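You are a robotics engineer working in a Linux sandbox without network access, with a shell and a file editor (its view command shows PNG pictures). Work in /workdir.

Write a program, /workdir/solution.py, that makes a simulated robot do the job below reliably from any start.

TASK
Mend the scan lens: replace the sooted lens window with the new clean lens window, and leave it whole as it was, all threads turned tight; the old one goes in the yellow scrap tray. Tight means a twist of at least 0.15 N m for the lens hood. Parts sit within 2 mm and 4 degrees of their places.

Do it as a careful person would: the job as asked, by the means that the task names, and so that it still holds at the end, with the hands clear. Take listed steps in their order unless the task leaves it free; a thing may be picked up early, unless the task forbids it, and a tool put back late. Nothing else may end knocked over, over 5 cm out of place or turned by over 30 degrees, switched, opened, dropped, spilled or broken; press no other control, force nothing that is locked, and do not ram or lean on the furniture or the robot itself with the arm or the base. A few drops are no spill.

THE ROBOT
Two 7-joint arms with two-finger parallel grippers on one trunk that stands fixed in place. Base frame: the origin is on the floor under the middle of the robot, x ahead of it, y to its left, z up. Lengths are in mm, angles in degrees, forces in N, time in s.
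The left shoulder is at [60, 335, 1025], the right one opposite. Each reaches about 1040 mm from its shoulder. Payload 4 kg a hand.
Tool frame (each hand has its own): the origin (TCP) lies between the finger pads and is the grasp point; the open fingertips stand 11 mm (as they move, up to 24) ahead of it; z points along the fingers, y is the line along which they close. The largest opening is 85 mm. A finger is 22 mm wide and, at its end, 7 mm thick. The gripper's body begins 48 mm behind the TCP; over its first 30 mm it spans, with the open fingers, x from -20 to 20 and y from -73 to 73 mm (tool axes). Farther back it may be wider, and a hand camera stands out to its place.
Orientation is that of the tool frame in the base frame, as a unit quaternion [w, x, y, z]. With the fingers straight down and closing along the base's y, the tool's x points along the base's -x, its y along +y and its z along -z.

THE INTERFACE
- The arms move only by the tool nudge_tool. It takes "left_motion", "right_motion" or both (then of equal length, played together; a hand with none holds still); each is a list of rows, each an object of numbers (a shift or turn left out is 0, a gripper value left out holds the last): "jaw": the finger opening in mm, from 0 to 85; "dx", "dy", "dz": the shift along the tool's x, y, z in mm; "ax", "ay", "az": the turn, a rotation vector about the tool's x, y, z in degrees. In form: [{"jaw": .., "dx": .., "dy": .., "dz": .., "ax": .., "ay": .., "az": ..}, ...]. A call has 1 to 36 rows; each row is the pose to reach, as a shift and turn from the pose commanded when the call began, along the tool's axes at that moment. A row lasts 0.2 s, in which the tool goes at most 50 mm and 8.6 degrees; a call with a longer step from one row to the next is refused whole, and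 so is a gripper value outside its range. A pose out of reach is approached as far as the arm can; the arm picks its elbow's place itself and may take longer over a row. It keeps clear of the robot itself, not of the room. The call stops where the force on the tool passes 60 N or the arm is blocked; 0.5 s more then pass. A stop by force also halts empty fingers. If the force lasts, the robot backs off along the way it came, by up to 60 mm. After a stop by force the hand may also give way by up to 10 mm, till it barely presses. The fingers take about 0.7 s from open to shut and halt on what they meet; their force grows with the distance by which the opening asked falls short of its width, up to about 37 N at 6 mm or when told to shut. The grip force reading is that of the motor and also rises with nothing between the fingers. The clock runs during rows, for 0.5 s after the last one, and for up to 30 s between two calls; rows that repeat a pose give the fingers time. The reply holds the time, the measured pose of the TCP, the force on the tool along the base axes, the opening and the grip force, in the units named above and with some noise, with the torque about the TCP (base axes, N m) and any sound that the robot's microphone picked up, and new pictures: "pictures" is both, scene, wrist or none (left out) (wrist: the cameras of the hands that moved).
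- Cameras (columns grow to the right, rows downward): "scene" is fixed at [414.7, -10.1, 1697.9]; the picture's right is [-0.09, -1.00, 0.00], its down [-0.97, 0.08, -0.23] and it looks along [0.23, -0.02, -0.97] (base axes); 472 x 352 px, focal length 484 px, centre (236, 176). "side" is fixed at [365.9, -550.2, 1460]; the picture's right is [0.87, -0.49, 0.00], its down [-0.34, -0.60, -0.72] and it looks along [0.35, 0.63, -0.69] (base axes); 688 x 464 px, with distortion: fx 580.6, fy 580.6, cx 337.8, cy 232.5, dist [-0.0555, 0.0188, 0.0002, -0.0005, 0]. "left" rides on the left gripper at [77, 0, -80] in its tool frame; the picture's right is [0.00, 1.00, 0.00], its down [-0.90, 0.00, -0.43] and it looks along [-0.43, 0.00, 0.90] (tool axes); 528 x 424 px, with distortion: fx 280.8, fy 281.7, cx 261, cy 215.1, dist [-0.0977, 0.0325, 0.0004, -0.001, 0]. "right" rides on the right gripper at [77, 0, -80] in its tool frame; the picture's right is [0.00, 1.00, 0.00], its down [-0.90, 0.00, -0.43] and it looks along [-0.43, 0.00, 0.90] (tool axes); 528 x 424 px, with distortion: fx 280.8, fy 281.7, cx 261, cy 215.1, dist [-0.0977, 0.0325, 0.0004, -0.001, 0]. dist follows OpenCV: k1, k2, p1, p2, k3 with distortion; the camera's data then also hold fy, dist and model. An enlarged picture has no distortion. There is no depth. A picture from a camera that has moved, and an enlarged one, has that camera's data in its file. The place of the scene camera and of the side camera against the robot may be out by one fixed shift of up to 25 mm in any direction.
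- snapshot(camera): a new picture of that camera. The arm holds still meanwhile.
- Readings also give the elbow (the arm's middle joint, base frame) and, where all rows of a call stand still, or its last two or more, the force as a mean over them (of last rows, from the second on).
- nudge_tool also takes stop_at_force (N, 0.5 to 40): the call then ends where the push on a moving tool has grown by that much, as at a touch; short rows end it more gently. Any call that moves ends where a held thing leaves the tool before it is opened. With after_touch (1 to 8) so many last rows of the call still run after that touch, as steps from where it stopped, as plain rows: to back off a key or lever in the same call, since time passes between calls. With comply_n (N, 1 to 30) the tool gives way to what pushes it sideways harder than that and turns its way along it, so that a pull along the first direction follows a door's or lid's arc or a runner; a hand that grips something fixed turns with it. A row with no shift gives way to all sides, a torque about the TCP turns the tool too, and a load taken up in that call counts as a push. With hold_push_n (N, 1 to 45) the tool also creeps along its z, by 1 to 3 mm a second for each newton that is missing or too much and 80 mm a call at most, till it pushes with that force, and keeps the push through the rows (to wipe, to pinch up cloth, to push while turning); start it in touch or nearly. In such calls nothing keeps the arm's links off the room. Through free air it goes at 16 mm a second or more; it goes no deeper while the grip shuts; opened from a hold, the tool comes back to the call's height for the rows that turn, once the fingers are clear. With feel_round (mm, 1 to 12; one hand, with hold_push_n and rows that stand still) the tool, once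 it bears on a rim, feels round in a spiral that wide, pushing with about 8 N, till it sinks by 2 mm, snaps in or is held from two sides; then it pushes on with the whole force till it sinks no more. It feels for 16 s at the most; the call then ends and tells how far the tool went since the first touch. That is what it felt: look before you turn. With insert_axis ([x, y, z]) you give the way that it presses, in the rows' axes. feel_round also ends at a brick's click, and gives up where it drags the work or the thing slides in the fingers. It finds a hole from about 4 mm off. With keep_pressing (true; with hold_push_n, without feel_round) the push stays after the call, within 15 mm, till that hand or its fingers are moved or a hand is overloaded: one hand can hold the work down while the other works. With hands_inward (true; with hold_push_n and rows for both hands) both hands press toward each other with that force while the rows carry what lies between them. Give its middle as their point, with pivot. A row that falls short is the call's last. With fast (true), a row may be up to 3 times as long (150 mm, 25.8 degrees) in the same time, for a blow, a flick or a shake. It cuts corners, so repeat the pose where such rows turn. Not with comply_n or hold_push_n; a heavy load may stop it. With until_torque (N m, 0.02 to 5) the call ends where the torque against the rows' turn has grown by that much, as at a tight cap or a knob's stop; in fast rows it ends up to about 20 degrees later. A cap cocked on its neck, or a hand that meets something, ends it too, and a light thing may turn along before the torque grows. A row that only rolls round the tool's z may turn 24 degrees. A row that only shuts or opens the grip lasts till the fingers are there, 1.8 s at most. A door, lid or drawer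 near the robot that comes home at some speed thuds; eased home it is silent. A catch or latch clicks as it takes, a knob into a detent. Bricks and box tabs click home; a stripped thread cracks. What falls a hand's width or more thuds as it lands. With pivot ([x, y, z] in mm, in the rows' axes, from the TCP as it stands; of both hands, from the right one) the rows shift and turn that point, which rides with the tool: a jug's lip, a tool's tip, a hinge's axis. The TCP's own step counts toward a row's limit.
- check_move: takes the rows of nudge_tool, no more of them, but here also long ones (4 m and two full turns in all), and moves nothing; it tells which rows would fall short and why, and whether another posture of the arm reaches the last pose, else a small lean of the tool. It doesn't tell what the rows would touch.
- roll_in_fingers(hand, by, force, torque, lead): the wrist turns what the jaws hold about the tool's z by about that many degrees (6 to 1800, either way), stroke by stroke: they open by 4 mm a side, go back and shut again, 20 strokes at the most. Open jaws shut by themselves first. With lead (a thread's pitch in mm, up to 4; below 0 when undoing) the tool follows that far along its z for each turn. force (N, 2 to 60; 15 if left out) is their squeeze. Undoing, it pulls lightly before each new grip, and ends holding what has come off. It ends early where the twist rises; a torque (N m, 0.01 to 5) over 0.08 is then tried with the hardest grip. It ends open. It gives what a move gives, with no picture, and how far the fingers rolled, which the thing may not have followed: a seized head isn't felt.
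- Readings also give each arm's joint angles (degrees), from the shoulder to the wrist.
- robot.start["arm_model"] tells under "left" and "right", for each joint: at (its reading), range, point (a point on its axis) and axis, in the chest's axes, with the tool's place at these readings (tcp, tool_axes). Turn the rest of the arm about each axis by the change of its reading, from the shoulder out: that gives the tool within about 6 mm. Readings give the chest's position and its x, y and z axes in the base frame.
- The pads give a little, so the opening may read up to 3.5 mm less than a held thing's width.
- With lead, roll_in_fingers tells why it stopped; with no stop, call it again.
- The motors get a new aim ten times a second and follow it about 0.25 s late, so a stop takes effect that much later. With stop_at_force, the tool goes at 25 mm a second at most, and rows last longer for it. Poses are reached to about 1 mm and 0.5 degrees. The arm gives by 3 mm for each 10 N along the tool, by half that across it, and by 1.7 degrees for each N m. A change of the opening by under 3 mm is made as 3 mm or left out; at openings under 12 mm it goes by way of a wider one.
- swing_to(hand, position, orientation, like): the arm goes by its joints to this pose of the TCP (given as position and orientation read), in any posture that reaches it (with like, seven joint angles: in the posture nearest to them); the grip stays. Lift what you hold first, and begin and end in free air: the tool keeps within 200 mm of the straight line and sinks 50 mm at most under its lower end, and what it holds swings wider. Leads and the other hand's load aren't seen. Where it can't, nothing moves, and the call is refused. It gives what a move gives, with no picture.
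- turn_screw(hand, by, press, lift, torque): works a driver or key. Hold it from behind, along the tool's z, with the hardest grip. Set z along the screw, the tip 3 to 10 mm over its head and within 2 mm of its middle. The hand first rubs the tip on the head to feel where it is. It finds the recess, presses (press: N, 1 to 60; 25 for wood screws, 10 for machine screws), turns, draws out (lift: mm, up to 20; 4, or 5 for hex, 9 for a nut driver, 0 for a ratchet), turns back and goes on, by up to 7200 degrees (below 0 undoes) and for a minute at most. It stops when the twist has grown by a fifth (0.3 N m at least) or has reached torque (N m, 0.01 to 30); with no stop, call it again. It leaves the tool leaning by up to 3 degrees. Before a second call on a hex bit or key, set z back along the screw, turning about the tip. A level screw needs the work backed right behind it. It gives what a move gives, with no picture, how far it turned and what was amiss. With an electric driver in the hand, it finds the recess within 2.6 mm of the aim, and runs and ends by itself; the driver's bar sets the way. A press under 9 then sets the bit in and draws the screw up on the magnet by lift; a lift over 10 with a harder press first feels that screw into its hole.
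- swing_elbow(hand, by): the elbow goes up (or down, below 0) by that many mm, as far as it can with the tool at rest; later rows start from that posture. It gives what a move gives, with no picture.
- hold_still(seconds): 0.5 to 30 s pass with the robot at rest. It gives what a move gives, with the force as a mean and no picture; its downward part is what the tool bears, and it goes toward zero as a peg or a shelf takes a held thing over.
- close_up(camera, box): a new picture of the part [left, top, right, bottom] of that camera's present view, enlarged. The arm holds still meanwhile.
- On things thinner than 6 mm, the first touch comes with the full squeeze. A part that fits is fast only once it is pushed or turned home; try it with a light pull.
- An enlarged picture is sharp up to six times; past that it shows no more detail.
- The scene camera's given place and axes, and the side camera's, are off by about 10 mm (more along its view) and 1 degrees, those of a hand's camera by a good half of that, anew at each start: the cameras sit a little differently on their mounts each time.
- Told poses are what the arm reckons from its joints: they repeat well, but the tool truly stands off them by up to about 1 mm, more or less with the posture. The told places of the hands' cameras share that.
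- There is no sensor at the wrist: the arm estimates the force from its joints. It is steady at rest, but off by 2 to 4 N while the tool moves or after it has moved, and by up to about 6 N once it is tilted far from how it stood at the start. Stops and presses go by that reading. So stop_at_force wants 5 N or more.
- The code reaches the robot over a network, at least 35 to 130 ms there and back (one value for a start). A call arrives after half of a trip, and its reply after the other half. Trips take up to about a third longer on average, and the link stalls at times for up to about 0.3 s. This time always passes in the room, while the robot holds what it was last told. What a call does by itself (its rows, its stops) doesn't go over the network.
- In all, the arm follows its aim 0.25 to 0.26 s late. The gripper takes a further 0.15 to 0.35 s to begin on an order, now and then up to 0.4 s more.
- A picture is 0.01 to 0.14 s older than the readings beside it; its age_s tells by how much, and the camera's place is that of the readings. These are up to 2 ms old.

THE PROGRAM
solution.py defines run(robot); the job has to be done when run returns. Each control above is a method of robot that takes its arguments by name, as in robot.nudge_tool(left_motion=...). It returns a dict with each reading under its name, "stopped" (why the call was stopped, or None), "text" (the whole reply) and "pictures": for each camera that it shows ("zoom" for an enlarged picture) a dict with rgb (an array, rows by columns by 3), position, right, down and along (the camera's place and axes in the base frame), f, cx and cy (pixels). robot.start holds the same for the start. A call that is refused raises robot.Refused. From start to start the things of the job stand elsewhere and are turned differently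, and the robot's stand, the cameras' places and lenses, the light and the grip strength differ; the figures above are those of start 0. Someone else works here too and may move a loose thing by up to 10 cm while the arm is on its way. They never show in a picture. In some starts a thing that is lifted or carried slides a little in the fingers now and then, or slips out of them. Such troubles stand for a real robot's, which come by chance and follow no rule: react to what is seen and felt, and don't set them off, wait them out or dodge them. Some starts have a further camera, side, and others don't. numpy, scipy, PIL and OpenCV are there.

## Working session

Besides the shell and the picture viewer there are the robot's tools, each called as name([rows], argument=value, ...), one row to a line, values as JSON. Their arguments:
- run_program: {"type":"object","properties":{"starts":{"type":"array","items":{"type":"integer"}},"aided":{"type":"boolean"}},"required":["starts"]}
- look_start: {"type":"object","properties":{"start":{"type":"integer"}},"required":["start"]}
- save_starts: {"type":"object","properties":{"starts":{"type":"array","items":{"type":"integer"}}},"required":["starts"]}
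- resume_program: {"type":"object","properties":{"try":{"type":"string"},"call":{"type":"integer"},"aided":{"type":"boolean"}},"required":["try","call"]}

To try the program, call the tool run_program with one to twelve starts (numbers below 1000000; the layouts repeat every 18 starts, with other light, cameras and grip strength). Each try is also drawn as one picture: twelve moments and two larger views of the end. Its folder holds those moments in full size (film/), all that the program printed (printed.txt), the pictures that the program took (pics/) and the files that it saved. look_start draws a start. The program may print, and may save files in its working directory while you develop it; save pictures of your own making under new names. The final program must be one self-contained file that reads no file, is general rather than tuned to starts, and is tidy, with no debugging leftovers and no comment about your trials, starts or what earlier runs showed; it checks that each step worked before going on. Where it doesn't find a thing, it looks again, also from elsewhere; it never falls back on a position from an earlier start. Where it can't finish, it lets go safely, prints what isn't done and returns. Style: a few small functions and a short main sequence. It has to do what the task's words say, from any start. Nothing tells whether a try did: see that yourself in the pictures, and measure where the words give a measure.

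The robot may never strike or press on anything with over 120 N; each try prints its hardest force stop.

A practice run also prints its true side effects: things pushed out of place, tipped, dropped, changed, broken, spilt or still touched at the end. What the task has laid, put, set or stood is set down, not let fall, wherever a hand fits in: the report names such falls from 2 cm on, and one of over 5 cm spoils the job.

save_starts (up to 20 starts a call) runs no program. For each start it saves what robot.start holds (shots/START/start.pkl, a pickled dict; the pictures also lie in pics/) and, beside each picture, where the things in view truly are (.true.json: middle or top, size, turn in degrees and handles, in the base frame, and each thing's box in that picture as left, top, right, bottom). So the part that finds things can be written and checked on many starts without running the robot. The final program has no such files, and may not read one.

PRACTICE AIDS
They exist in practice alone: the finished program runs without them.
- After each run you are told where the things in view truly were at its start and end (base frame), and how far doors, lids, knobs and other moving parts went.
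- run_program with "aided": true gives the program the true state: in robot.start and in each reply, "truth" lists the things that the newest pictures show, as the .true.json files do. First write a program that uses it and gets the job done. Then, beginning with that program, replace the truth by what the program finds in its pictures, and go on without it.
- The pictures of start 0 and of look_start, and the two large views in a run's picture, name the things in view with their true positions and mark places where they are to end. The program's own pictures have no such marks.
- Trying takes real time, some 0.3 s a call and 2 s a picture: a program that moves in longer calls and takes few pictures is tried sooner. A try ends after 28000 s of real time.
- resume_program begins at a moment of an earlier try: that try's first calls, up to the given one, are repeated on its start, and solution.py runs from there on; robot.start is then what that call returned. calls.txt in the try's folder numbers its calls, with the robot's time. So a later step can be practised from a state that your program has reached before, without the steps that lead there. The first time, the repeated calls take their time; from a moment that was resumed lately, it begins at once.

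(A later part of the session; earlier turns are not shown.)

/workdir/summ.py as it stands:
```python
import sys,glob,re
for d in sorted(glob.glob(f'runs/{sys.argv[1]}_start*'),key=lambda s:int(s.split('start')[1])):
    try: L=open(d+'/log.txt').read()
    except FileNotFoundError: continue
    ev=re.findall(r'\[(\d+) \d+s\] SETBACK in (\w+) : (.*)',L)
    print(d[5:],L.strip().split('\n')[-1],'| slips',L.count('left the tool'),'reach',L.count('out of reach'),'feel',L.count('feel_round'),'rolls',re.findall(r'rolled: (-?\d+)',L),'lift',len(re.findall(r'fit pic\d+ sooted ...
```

run_program(starts=[20,28,32,34,72,76,67,69,71,73,77,80], aided=true)

```text
start 20: the program ran to its end; ended at 503 s after 212 calls; force stops 0; side effects: none; picture: runs/021_start20/film.png
truly, at the start (base frame, mm): scan lens middle [626.0, 21.0, 770.0], turned -51.0 degrees; clean lens window middle [646.0, -177.0, 753.0], turned 98.0 degrees; window collar middle [626.0, 21.0, 808.0], turned -51.0 degrees; lens hood middle [626.0, 21.0, 806.0], turned -51.0 degrees; sooted lens window middle [626.0, 21.0, 803.0], turned -51.0 degrees; lens scrap top [637.0, 217.0, 744.0], turned -63.0 degrees; lens parts board middle [633.0, -196.0, 743.0], turned -87.0 degrees; yellow scrap tray middle [637.0, 217.0, 753.0], turned -63.0 degrees; scan lens leaflet middle [890.0, -140.0, 873.0], turned -90.0 degrees
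truly, at the end (base frame, mm): scan lens middle [625.0, 21.0, 770.0], turned -53.0 degrees; clean lens window middle [624.0, 21.0, 803.0], turned 111.0 degrees; window collar middle [624.0, 21.0, 808.0], turned -54.0 degrees; lens hood middle [625.0, 21.0, 805.0], turned 140.0 degrees; sooted lens window middle [634.0, 215.0, 751.0], turned -33.0 degrees; lens scrap top [637.0, 217.0, 744.0], turned -63.0 degrees; yellow scrap tray middle [637.0, 217.0, 753.0], turned -63.0 degrees; lens parts board middle [633.0, -196.0, 743.0], turned -87.0 degrees
The scan lens is mended and the sooted window lies in the scrap tray.

start 28: the program ran to its end; ended at 493 s after 209 calls; force stops 0; side effects: none; picture: runs/021_start28/film.png
truly, at the start (base frame, mm): scan lens middle [665.0, 7.0, 770.0], turned -142.0 degrees; clean lens window middle [540.0, -95.0, 753.0], turned 74.0 degrees; window collar middle [665.0, 7.0, 808.0], turned -142.0 degrees; lens hood middle [665.0, 7.0, 806.0], turned -142.0 degrees; sooted lens window middle [665.0, 7.0, 803.0], turned -142.0 degrees; lens scrap top [810.0, 102.0, 744.0], turned -146.0 degrees; lens parts board middle [532.0, -192.0, 743.0], turned -148.0 degrees; scan lens leaflet middle [737.0, -316.0, 873.0], turned -134.0 degrees
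truly, at the end (base frame, mm): scan lens middle [664.0, 7.0, 770.0], turned -141.0 degrees; clean lens window middle [664.0, 8.0, 803.0], turned 40.0 degrees; window collar middle [664.0, 7.0, 808.0], turned -120.0 degrees; lens hood middle [664.0, 7.0, 805.0], turned -143.0 degrees; sooted lens window middle [801.0, 105.0, 751.0], turned -129.0 degrees; lens scrap top [810.0, 102.0, 744.0], turned -146.0 degrees; lens parts board middle [532.0, -192.0, 743.0], turned -148.0 degrees; scan lens leaflet middle [737.0, -316.0, 873.0], turned -134.0 degrees; amber laser shield middle [846.0, -457.0, 1060.0], slid to 165.0 (shut 0.0, open 165.0); filter plug middle [516.0, -361.0, 628.0], turned -45.0 degrees
truly, parts that move: amber laser shield slides from 0 (shut) to 165 (open) mm: 165 at the start, 165 to 165 on the way, 165 at the end
The scan lens is mended and the sooted window lies in the scrap tray.

start 32: the program ran to its end; ended at 559 s after 266 calls; force stops 0; side effects: none; picture: runs/021_start32/film.png
truly, at the start (base frame, mm): scan lens middle [612.0, -122.0, 770.0], turned -106.0 degrees; clean lens window middle [689.0, -361.0, 753.0], turned -114.0 degrees; window collar middle [612.0, -122.0, 808.0], turned -106.0 degrees; lens hood middle [612.0, -122.0, 806.0], turned -106.0 degrees; sooted lens window middle [612.0, -122.0, 803.0], turned -106.0 degrees; lens scrap top [611.0, 123.0, 744.0], turned -100.0 degrees; yellow scrap tray middle [611.0, 123.0, 753.0], turned -100.0 degrees; lens parts board middle [655.0, -337.0, 743.0], turned -91.0 degrees; grey spacer middle [838.0, 84.0, 748.0], turned -90.0 degrees
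truly, at the end (base frame, mm): scan lens middle [612.0, -122.0, 770.0], turned -106.0 degrees; clean lens window middle [612.0, -122.0, 803.0], turned -92.0 degrees; window collar middle [612.0, -121.0, 808.0], turned -108.0 degrees; lens hood middle [612.0, -122.0, 805.0], turned -55.0 degrees; sooted lens window middle [610.0, 123.0, 751.0], turned -92.0 degrees; lens scrap top [611.0, 123.0, 744.0], turned -100.0 degrees; lens parts board middle [655.0, -337.0, 743.0], turned -91.0 degrees; yellow scrap tray middle [611.0, 123.0, 753.0], turned -100.0 degrees
truly, parts that move: amber laser shield slides from 0 (shut) to 165 (open) mm: 165 at the start, 165 to 165 on the way, 165 at the end
Setback: stopped in row 3 (right hand): the held thing left the tool; the commanded pose is now the measured one
The scan lens is mended and the sooted window lies in the scrap tray.

start 34: the program ran to its end; ended at 801 s after 599 calls; force stops 0; side effects: none; picture: runs/021_start34/film.png
truly, at the start (base frame, mm): scan lens middle [738.0, 114.0, 770.0], turned -53.0 degrees; clean lens window middle [673.0, -75.0, 753.0], turned -176.0 degrees; window collar middle [738.0, 114.0, 808.0], turned -53.0 degrees; lens hood middle [738.0, 114.0, 806.0], turned -53.0 degrees; sooted lens window middle [738.0, 114.0, 803.0], turned -53.0 degrees; lens scrap top [700.0, 370.0, 744.0], turned -105.0 degrees; yellow scrap tray middle [700.0, 370.0, 753.0], turned -105.0 degrees; lens parts board middle [669.0, -141.0, 743.0], turned -81.0 degrees
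truly, at the end (base frame, mm): scan lens middle [738.0, 113.0, 770.0], turned -51.0 degrees; clean lens window middle [737.0, 113.0, 803.0], turned 121.0 degrees; window collar middle [737.0, 113.0, 808.0], turned -50.0 degrees; lens hood middle [611.0, 109.0, 753.0], turned -23.0 degrees; sooted lens window middle [694.0, 365.0, 751.0], turned -32.0 degrees; lens scrap top [700.0, 370.0, 744.0], turned -105.0 degrees; yellow scrap tray middle [700.0, 370.0, 753.0], turned -105.0 degrees
Setback: the scan lens is not where it was
Setback: the lens hood does not sit in its place
Setback: the scan lens is not where it was
Setback: the scan lens is not where it was
Setback: the scan lens is not where it was
Setback: the scan lens is not where it was
Setback: the scan lens is not where it was
Setback: the scan lens is not where it was
Stopped, as too many setbacks. Not done: screw on the lens hood.

start 72: the program ran to its end; ended at 507 s after 218 calls; force stops 0; side effects: none; picture: runs/021_start72/film.png
truly, at the start (base frame, mm): scan lens middle [659.0, 24.0, 770.0], turned -92.0 degrees; clean lens window middle [619.0, -230.0, 753.0], turned -103.0 degrees; window collar middle [659.0, 24.0, 808.0], turned -92.0 degrees; lens hood middle [659.0, 24.0, 806.0], turned -92.0 degrees; sooted lens window middle [659.0, 24.0, 803.0], turned -92.0 degrees; lens scrap top [653.0, 195.0, 744.0], turned -75.0 degrees; yellow scrap tray middle [653.0, 195.0, 753.0], turned -75.0 degrees; lens parts board middle [606.0, -238.0, 743.0], turned -90.0 degrees
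truly, at the end (base frame, mm): scan lens middle [658.0, 23.0, 770.0], turned -93.0 degrees; clean lens window middle [658.0, 23.0, 803.0], turned -86.0 degrees; window collar middle [658.0, 23.0, 808.0], turned -95.0 degrees; lens hood middle [658.0, 23.0, 805.0], turned 79.0 degrees; sooted lens window middle [650.0, 192.0, 751.0], turned -76.0 degrees; lens scrap top [653.0, 195.0, 744.0], turned -75.0 degrees; lens parts board middle [606.0, -238.0, 743.0], turned -90.0 degrees; yellow scrap tray middle [653.0, 195.0, 753.0], turned -75.0 degrees
The scan lens is mended and the sooted window lies in the scrap tray.

start 76: the program ran to its end; ended at 575 s after 257 calls; force stops 0; side effects: none; picture: runs/021_start76/film.png
truly, at the start (base frame, mm): scan lens middle [655.0, 85.0, 770.0], turned -43.0 degrees; clean lens window middle [731.0, -96.0, 753.0], turned -126.0 degrees; window collar middle [655.0, 85.0, 808.0], turned -43.0 degrees; lens hood middle [655.0, 85.0, 806.0], turned -43.0 degrees; sooted lens window middle [655.0, 85.0, 803.0], turned -43.0 degrees; lens scrap top [722.0, 308.0, 744.0], turned -65.0 degrees; yellow scrap tray middle [722.0, 308.0, 753.0], turned -65.0 degrees; lens parts board middle [689.0, -173.0, 743.0], turned -86.0 degrees
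truly, at the end (base frame, mm): scan lens middle [654.0, 85.0, 770.0], turned -40.0 degrees; clean lens window middle [654.0, 84.0, 803.0], turned -158.0 degrees; window collar middle [654.0, 84.0, 808.0], turned -40.0 degrees; lens hood middle [654.0, 85.0, 805.0], turned -27.0 degrees; sooted lens window middle [715.0, 305.0, 751.0], turned -18.0 degrees; lens scrap top [723.0, 308.0, 744.0], turned -65.0 degrees; yellow scrap tray middle [723.0, 308.0, 753.0], turned -65.0 degrees
Setback: the window collar sits askew or too deep in the fingers
The scan lens is mended and the sooted window lies in the scrap tray.

start 67: the program ran to its end; ended at 540 s after 257 calls; force stops 0; side effects: none; picture: runs/021_start67/film.png
truly, at the start (base frame, mm): scan lens middle [614.0, -51.0, 770.0], turned -136.0 degrees; clean lens window middle [564.0, -261.0, 752.0], turned -26.0 degrees; window collar middle [614.0, -51.0, 808.0], turned -136.0 degrees; lens hood middle [614.0, -51.0, 806.0], turned -136.0 degrees; sooted lens window middle [614.0, -51.0, 803.0], turned -136.0 degrees; lens scrap top [676.0, 182.0, 744.0], turned -67.0 degrees; yellow scrap tray middle [676.0, 182.0, 753.0], turned -67.0 degrees; lens parts board middle [657.0, -263.0, 743.0], turned -98.0 degrees
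truly, at the end (base frame, mm): scan lens middle [613.0, -52.0, 770.0], turned -135.0 degrees; clean lens window middle [613.0, -52.0, 803.0], turned -10.0 degrees; window collar middle [612.0, -51.0, 808.0], turned -136.0 degrees; lens hood middle [613.0, -52.0, 805.0], turned -99.0 degrees; sooted lens window middle [673.0, 180.0, 751.0], turned -112.0 degrees; lens scrap top [676.0, 182.0, 744.0], turned -67.0 degrees; lens parts board middle [657.0, -263.0, 743.0], turned -98.0 degrees; yellow scrap tray middle [676.0, 182.0, 753.0], turned -67.0 degrees
Setback: the clean window sits askew or too deep in the fingers
The scan lens is mended and the sooted window lies in the scrap tray.

start 69: the program ran to its end; ended at 669 s after 352 calls; force stops 0; side effects: none; picture: runs/021_start69/film.png
truly, at the start (base frame, mm): scan lens middle [631.0, -82.0, 770.0], turned -118.0 degrees; clean lens window middle [618.0, -219.0, 753.0], turned -27.0 degrees; window collar middle [631.0, -82.0, 808.0], turned -118.0 degrees; lens hood middle [631.0, -82.0, 806.0], turned -118.0 degrees; sooted lens window middle [631.0, -82.0, 803.0], turned -118.0 degrees; lens scrap top [643.0, 125.0, 744.0], turned -130.0 degrees; yellow scrap tray middle [643.0, 125.0, 753.0], turned -130.0 degrees; lens parts board middle [671.0, -293.0, 743.0], turned -101.0 degrees
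truly, at the end (base frame, mm): scan lens middle [631.0, -82.0, 770.0], turned -115.0 degrees; clean lens window middle [631.0, -82.0, 803.0], turned 69.0 degrees; window collar middle [631.0, -82.0, 808.0], turned -115.0 degrees; lens hood middle [631.0, -82.0, 805.0], turned -88.0 degrees; sooted lens window middle [641.0, 125.0, 751.0], turned -97.0 degrees; lens scrap top [643.0, 125.0, 744.0], turned -130.0 degrees; lens parts board middle [671.0, -293.0, 743.0], turned -101.0 degrees
truly, parts that move: amber laser shield slides from 0 (shut) to 165 (open) mm: 165 at the start, 165 to 165 on the way, 165 at the end
Setback: stopped in row 8 (right hand): the held thing left the tool; the commanded pose is now the measured one
Setback: the lens hood sits askew or too deep in the fingers
Setback: the lens hood is not where it was
The scan lens is mended and the sooted window lies in the scrap tray.

start 71: the program ran to its end; ended at 513 s after 216 calls; force stops 0; side effects: none; picture: runs/021_start71/film.png
truly, at the start (base frame, mm): scan lens middle [615.0, -77.0, 770.0], turned -86.0 degrees; clean lens window middle [730.0, -256.0, 753.0], turned -86.0 degrees; window collar middle [615.0, -77.0, 808.0], turned -86.0 degrees; lens hood middle [615.0, -77.0, 806.0], turned -86.0 degrees; sooted lens window middle [615.0, -77.0, 803.0], turned -86.0 degrees; lens scrap top [585.0, 92.0, 744.0], turned -95.0 degrees; yellow scrap tray middle [585.0, 92.0, 753.0], turned -95.0 degrees; lens parts board middle [659.0, -318.0, 743.0], turned -81.0 degrees
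truly, at the end (base frame, mm): scan lens middle [613.0, -77.0, 770.0], turned -88.0 degrees; clean lens window middle [613.0, -77.0, 803.0], turned -77.0 degrees; window collar middle [613.0, -77.0, 808.0], turned -91.0 degrees; lens hood middle [613.0, -77.0, 805.0], turned -35.0 degrees; sooted lens window middle [585.0, 94.0, 751.0], turned -68.0 degrees; lens scrap top [585.0, 92.0, 744.0], turned -95.0 degrees; lens parts board middle [659.0, -318.0, 743.0], turned -81.0 degrees
truly, parts that move: amber laser shield slides from 0 (shut) to 165 (open) mm: 165 at the start, 165 to 165 on the way, 165 at the end
The scan lens is mended and the sooted window lies in the scrap tray.

start 73: the program ran to its end; ended at 937 s after 370 calls; force stops 0; side effects: none; picture: runs/021_start73/film.png
truly, at the start (base frame, mm): scan lens middle [660.0, -29.0, 770.0], turned -123.0 degrees; clean lens window middle [469.0, -143.0, 753.0], turned -96.0 degrees; window collar middle [660.0, -29.0, 808.0], turned -123.0 degrees; lens hood middle [660.0, -29.0, 806.0], turned -123.0 degrees; sooted lens window middle [660.0, -29.0, 803.0], turned -123.0 degrees; lens scrap top [840.0, 131.0, 744.0], turned -128.0 degrees; lens parts board middle [533.0, -148.0, 743.0], turned -133.0 degrees; scan lens leaflet middle [732.0, -300.0, 873.0], turned -133.0 degrees; amber laser shield middle [846.0, -457.0, 1060.0], slid to 165.0 (shut 0.0, open 165.0)
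truly, at the end (base frame, mm): scan lens middle [659.0, -30.0, 770.0], turned -122.0 degrees; clean lens window middle [659.0, -30.0, 803.0], turned -91.0 degrees; window collar middle [659.0, -30.0, 808.0], turned -119.0 degrees; lens hood middle [659.0, -30.0, 805.0], turned -87.0 degrees; sooted lens window middle [832.0, 129.0, 751.0], turned -111.0 degrees; lens scrap top [838.0, 133.0, 744.0], turned -128.0 degrees; scan lens leaflet middle [732.0, -300.0, 873.0], turned -133.0 degrees; lens parts board middle [533.0, -148.0, 743.0], turned -133.0 degrees; amber laser shield middle [846.0, -457.0, 1060.0], slid to 165.0 (shut 0.0, open 165.0); filter plug middle [516.0, -361.0, 628.0], turned -45.0 degrees
truly, parts that move: amber laser shield slides from 0 (shut) to 165 (open) mm: 165 at the start, 165 to 165 on the way, 165 at the end
Setback: the scan lens is not where it was
Setback: the scan lens is not where it was
Setback: the lens hood does not sit in its place
The scan lens is mended and the sooted window lies in the scrap tray.

start 77: the program ran to its end; ended at 563 s after 255 calls; force stops 0; side effects: none; picture: runs/021_start77/film.png
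truly, at the start (base frame, mm): scan lens middle [615.0, -12.0, 770.0], turned -84.0 degrees; clean lens window middle [711.0, -173.0, 753.0], turned 157.0 degrees; window collar middle [615.0, -12.0, 808.0], turned -84.0 degrees; lens hood middle [615.0, -12.0, 806.0], turned -84.0 degrees; sooted lens window middle [615.0, -12.0, 803.0], turned -84.0 degrees; lens scrap top [634.0, 254.0, 744.0], turned -78.0 degrees; lens parts board middle [645.0, -198.0, 743.0], turned -93.0 degrees; yellow scrap tray middle [634.0, 254.0, 753.0], turned -78.0 degrees; scan lens leaflet middle [878.0, -96.0, 873.0], turned -92.0 degrees
truly, at the end (base frame, mm): scan lens middle [615.0, -11.0, 770.0], turned -87.0 degrees; clean lens window middle [615.0, -11.0, 803.0], turned 160.0 degrees; window collar middle [615.0, -11.0, 808.0], turned -90.0 degrees; lens hood middle [615.0, -11.0, 805.0], turned -115.0 degrees; sooted lens window middle [632.0, 253.0, 751.0], turned -51.0 degrees; lens scrap top [634.0, 254.0, 744.0], turned -78.0 degrees; yellow scrap tray middle [634.0, 254.0, 753.0], turned -78.0 degrees; lens parts board middle [645.0, -198.0, 743.0], turned -93.0 degrees
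truly, parts that move: amber laser shield slides from 0 (shut) to 165 (open) mm: 165 at the start, 165 to 165 on the way, 165 at the end
Setback: stopped in row 4 (left hand): the held thing left the tool; the commanded pose is now the measured one
The scan lens is mended and the sooted window lies in the scrap tray.

start 80: the program ran to its end; ended at 584 s after 283 calls; force stops 0; side effects: none; picture: runs/021_start80/film.png
truly, at the start (base frame, mm): scan lens middle [634.0, -58.0, 770.0], turned -78.0 degrees; clean lens window middle [675.0, -267.0, 753.0], turned -91.0 degrees; window collar middle [634.0, -58.0, 808.0], turned -78.0 degrees; lens hood middle [634.0, -58.0, 806.0], turned -78.0 degrees; sooted lens window middle [634.0, -58.0, 803.0], turned -78.0 degrees; lens scrap top [683.0, 205.0, 744.0], turned -99.0 degrees; yellow scrap tray middle [683.0, 205.0, 753.0], turned -99.0 degrees; lens parts board middle [655.0, -283.0, 743.0], turned -81.0 degrees
truly, at the end (base frame, mm): scan lens middle [634.0, -59.0, 770.0], turned -76.0 degrees; clean lens window middle [634.0, -59.0, 803.0], turned -80.0 degrees; window collar middle [633.0, -59.0, 808.0], turned -75.0 degrees; lens hood middle [634.0, -59.0, 805.0], turned -31.0 degrees; sooted lens window middle [680.0, 205.0, 751.0], turned -47.0 degrees; lens scrap top [684.0, 205.0, 744.0], turned -99.0 degrees; lens parts board middle [655.0, -283.0, 743.0], turned -81.0 degrees; yellow scrap tray middle [684.0, 205.0, 753.0], turned -99.0 degrees
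Setback: the fingers did not get round the sooted window
Setback: the fingers did not get round the window collar
The scan lens is mended and the sooted window lies in the scrap tray.
```

```bash
cd /workdir; N=$(ls runs | tail -1 | cut -c1-3); python3 summ.py $N | sed 's/END real [0-9]* | //' | cut -c1-300; grep -h -B1 -A1 "left the tool" runs/${N}_start*/log.txt | grep -v SETBACK | sed 's/  */ /g' | cut -c1-200
```

```text
021_start20 [212 503s] slips 0 reach 0 feel 0 rolls ['-1020', '-310', '770', '346'] lift 0 []
021_start28 [209 493s] slips 0 reach 0 feel 1 rolls ['-820', '-297', '760', '361'] lift 0 []
021_start32 [266 559s] slips 2 reach 0 feel 1 rolls ['-780', '-420', '1030', '97'] lift 0 ['118:carry:ped in row 3 (right hand): the held thing left the tool; the commanded pose is now the measured one']
021_start34 [599 801s] slips 0 reach 0 feel 0 rolls ['-820', '-290', '-2'] lift 0 ['194:insert:scan lens is not where it was', '256:check_seat:lens hood does not sit in its place', '315:insert:scan lens is not where it was', '369:insert:scan lens is not where it was', '425:insert:scan lens is not wh
021_start67 [257 540s] slips 0 reach 0 feel 1 rolls ['-770', '-410', '1030', '97'] lift 0 ['139:insert:clean window sits askew or too deep in the fingers']
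021_start69 [352 668s] slips 2 reach 0 feel 0 rolls ['-770', '-411', '1030', '97'] lift 0 ['81:carry:ped in row 8 (right hand): the held thing left the tool; the commanded pose is now the measured one', '215:insert:lens hood sits askew or too deep in the fingers', '264:grasp:lens hood is not where i
021_start71 [216 513s] slips 0 reach 0 feel 0 rolls ['-780', '-411', '1030', '106'] lift 0 []
021_start72 [218 507s] slips 0 reach 0 feel 0 rolls ['-830', '-480', '760', '362'] lift 0 []
021_start73 [370 937s] slips 0 reach 0 feel 0 rolls ['-770', '-401', '1020', '119', '-1', '-581', '-581', '1020', '119'] lift 0 ['157:insert:scan lens is not where it was', '193:insert:scan lens is not where it was', '277:check_seat:lens hood does not sit in its place']
021_start76 [257 574s] slips 0 reach 0 feel 0 rolls ['-840', '-311', '770', '346'] lift 0 ['171:insert:window collar sits askew or too deep in the fingers']
021_start77 [255 563s] slips 2 reach 0 feel 0 rolls ['-770', '-411', '1030', '97'] lift 0 ['174:carry:ped in row 4 (left hand): the held thing left the tool; the commanded pose is now the measured one']
021_start80 [283 584s] slips 0 reach 0 feel 0 rolls ['-770', '-411', '1030', '106'] lift 0 ['114:grasp:fingers did not get round the sooted window', '200:grasp:fingers did not get round the window collar']
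[117 296s] set_down right [609.71 123.33 4. ] 
[118 297s] . nudge r [612.8, -122.2, 853.0] z [ 0.1 -0.3] w 21.6 F [-0.7, 1.7, 1.2] j 68.9 113.7 stopped in row 3 (right hand): the held thing left the tool
[118 297s] free_hands 
--
[80 252s] TRUE lens hood [631.0, -82.0, 834.0] tilt 0 yaw -20.0
[81 254s] . nudge r [687.2, -254.9, 805.8] z [-0.1 0.1] w 40.0 F [-1.1, -1.1, 0.1] j 59.3 116.0 stopped in row 8 (right hand): the held thing left the tool
[81 254s] TRUE lens hood [672.0, -193.0, 757.0] tilt 9 yaw -39.0
[81 254s] free_hands 
--
[173 384s] insert left
[174 385s] . nudge l [582.1, 114.2, 801.7] z [-0.1 0.1] w 40.4 F [1.5, 0.1, -0.7] j 77.3 81.6 stopped in row 4 (left hand): the held thing left the tool
[174 385s] TRUE lens hood [588.0, 110.0, 753.0] tilt 0 yaw 4.0
[174 385s] free_hands 
```

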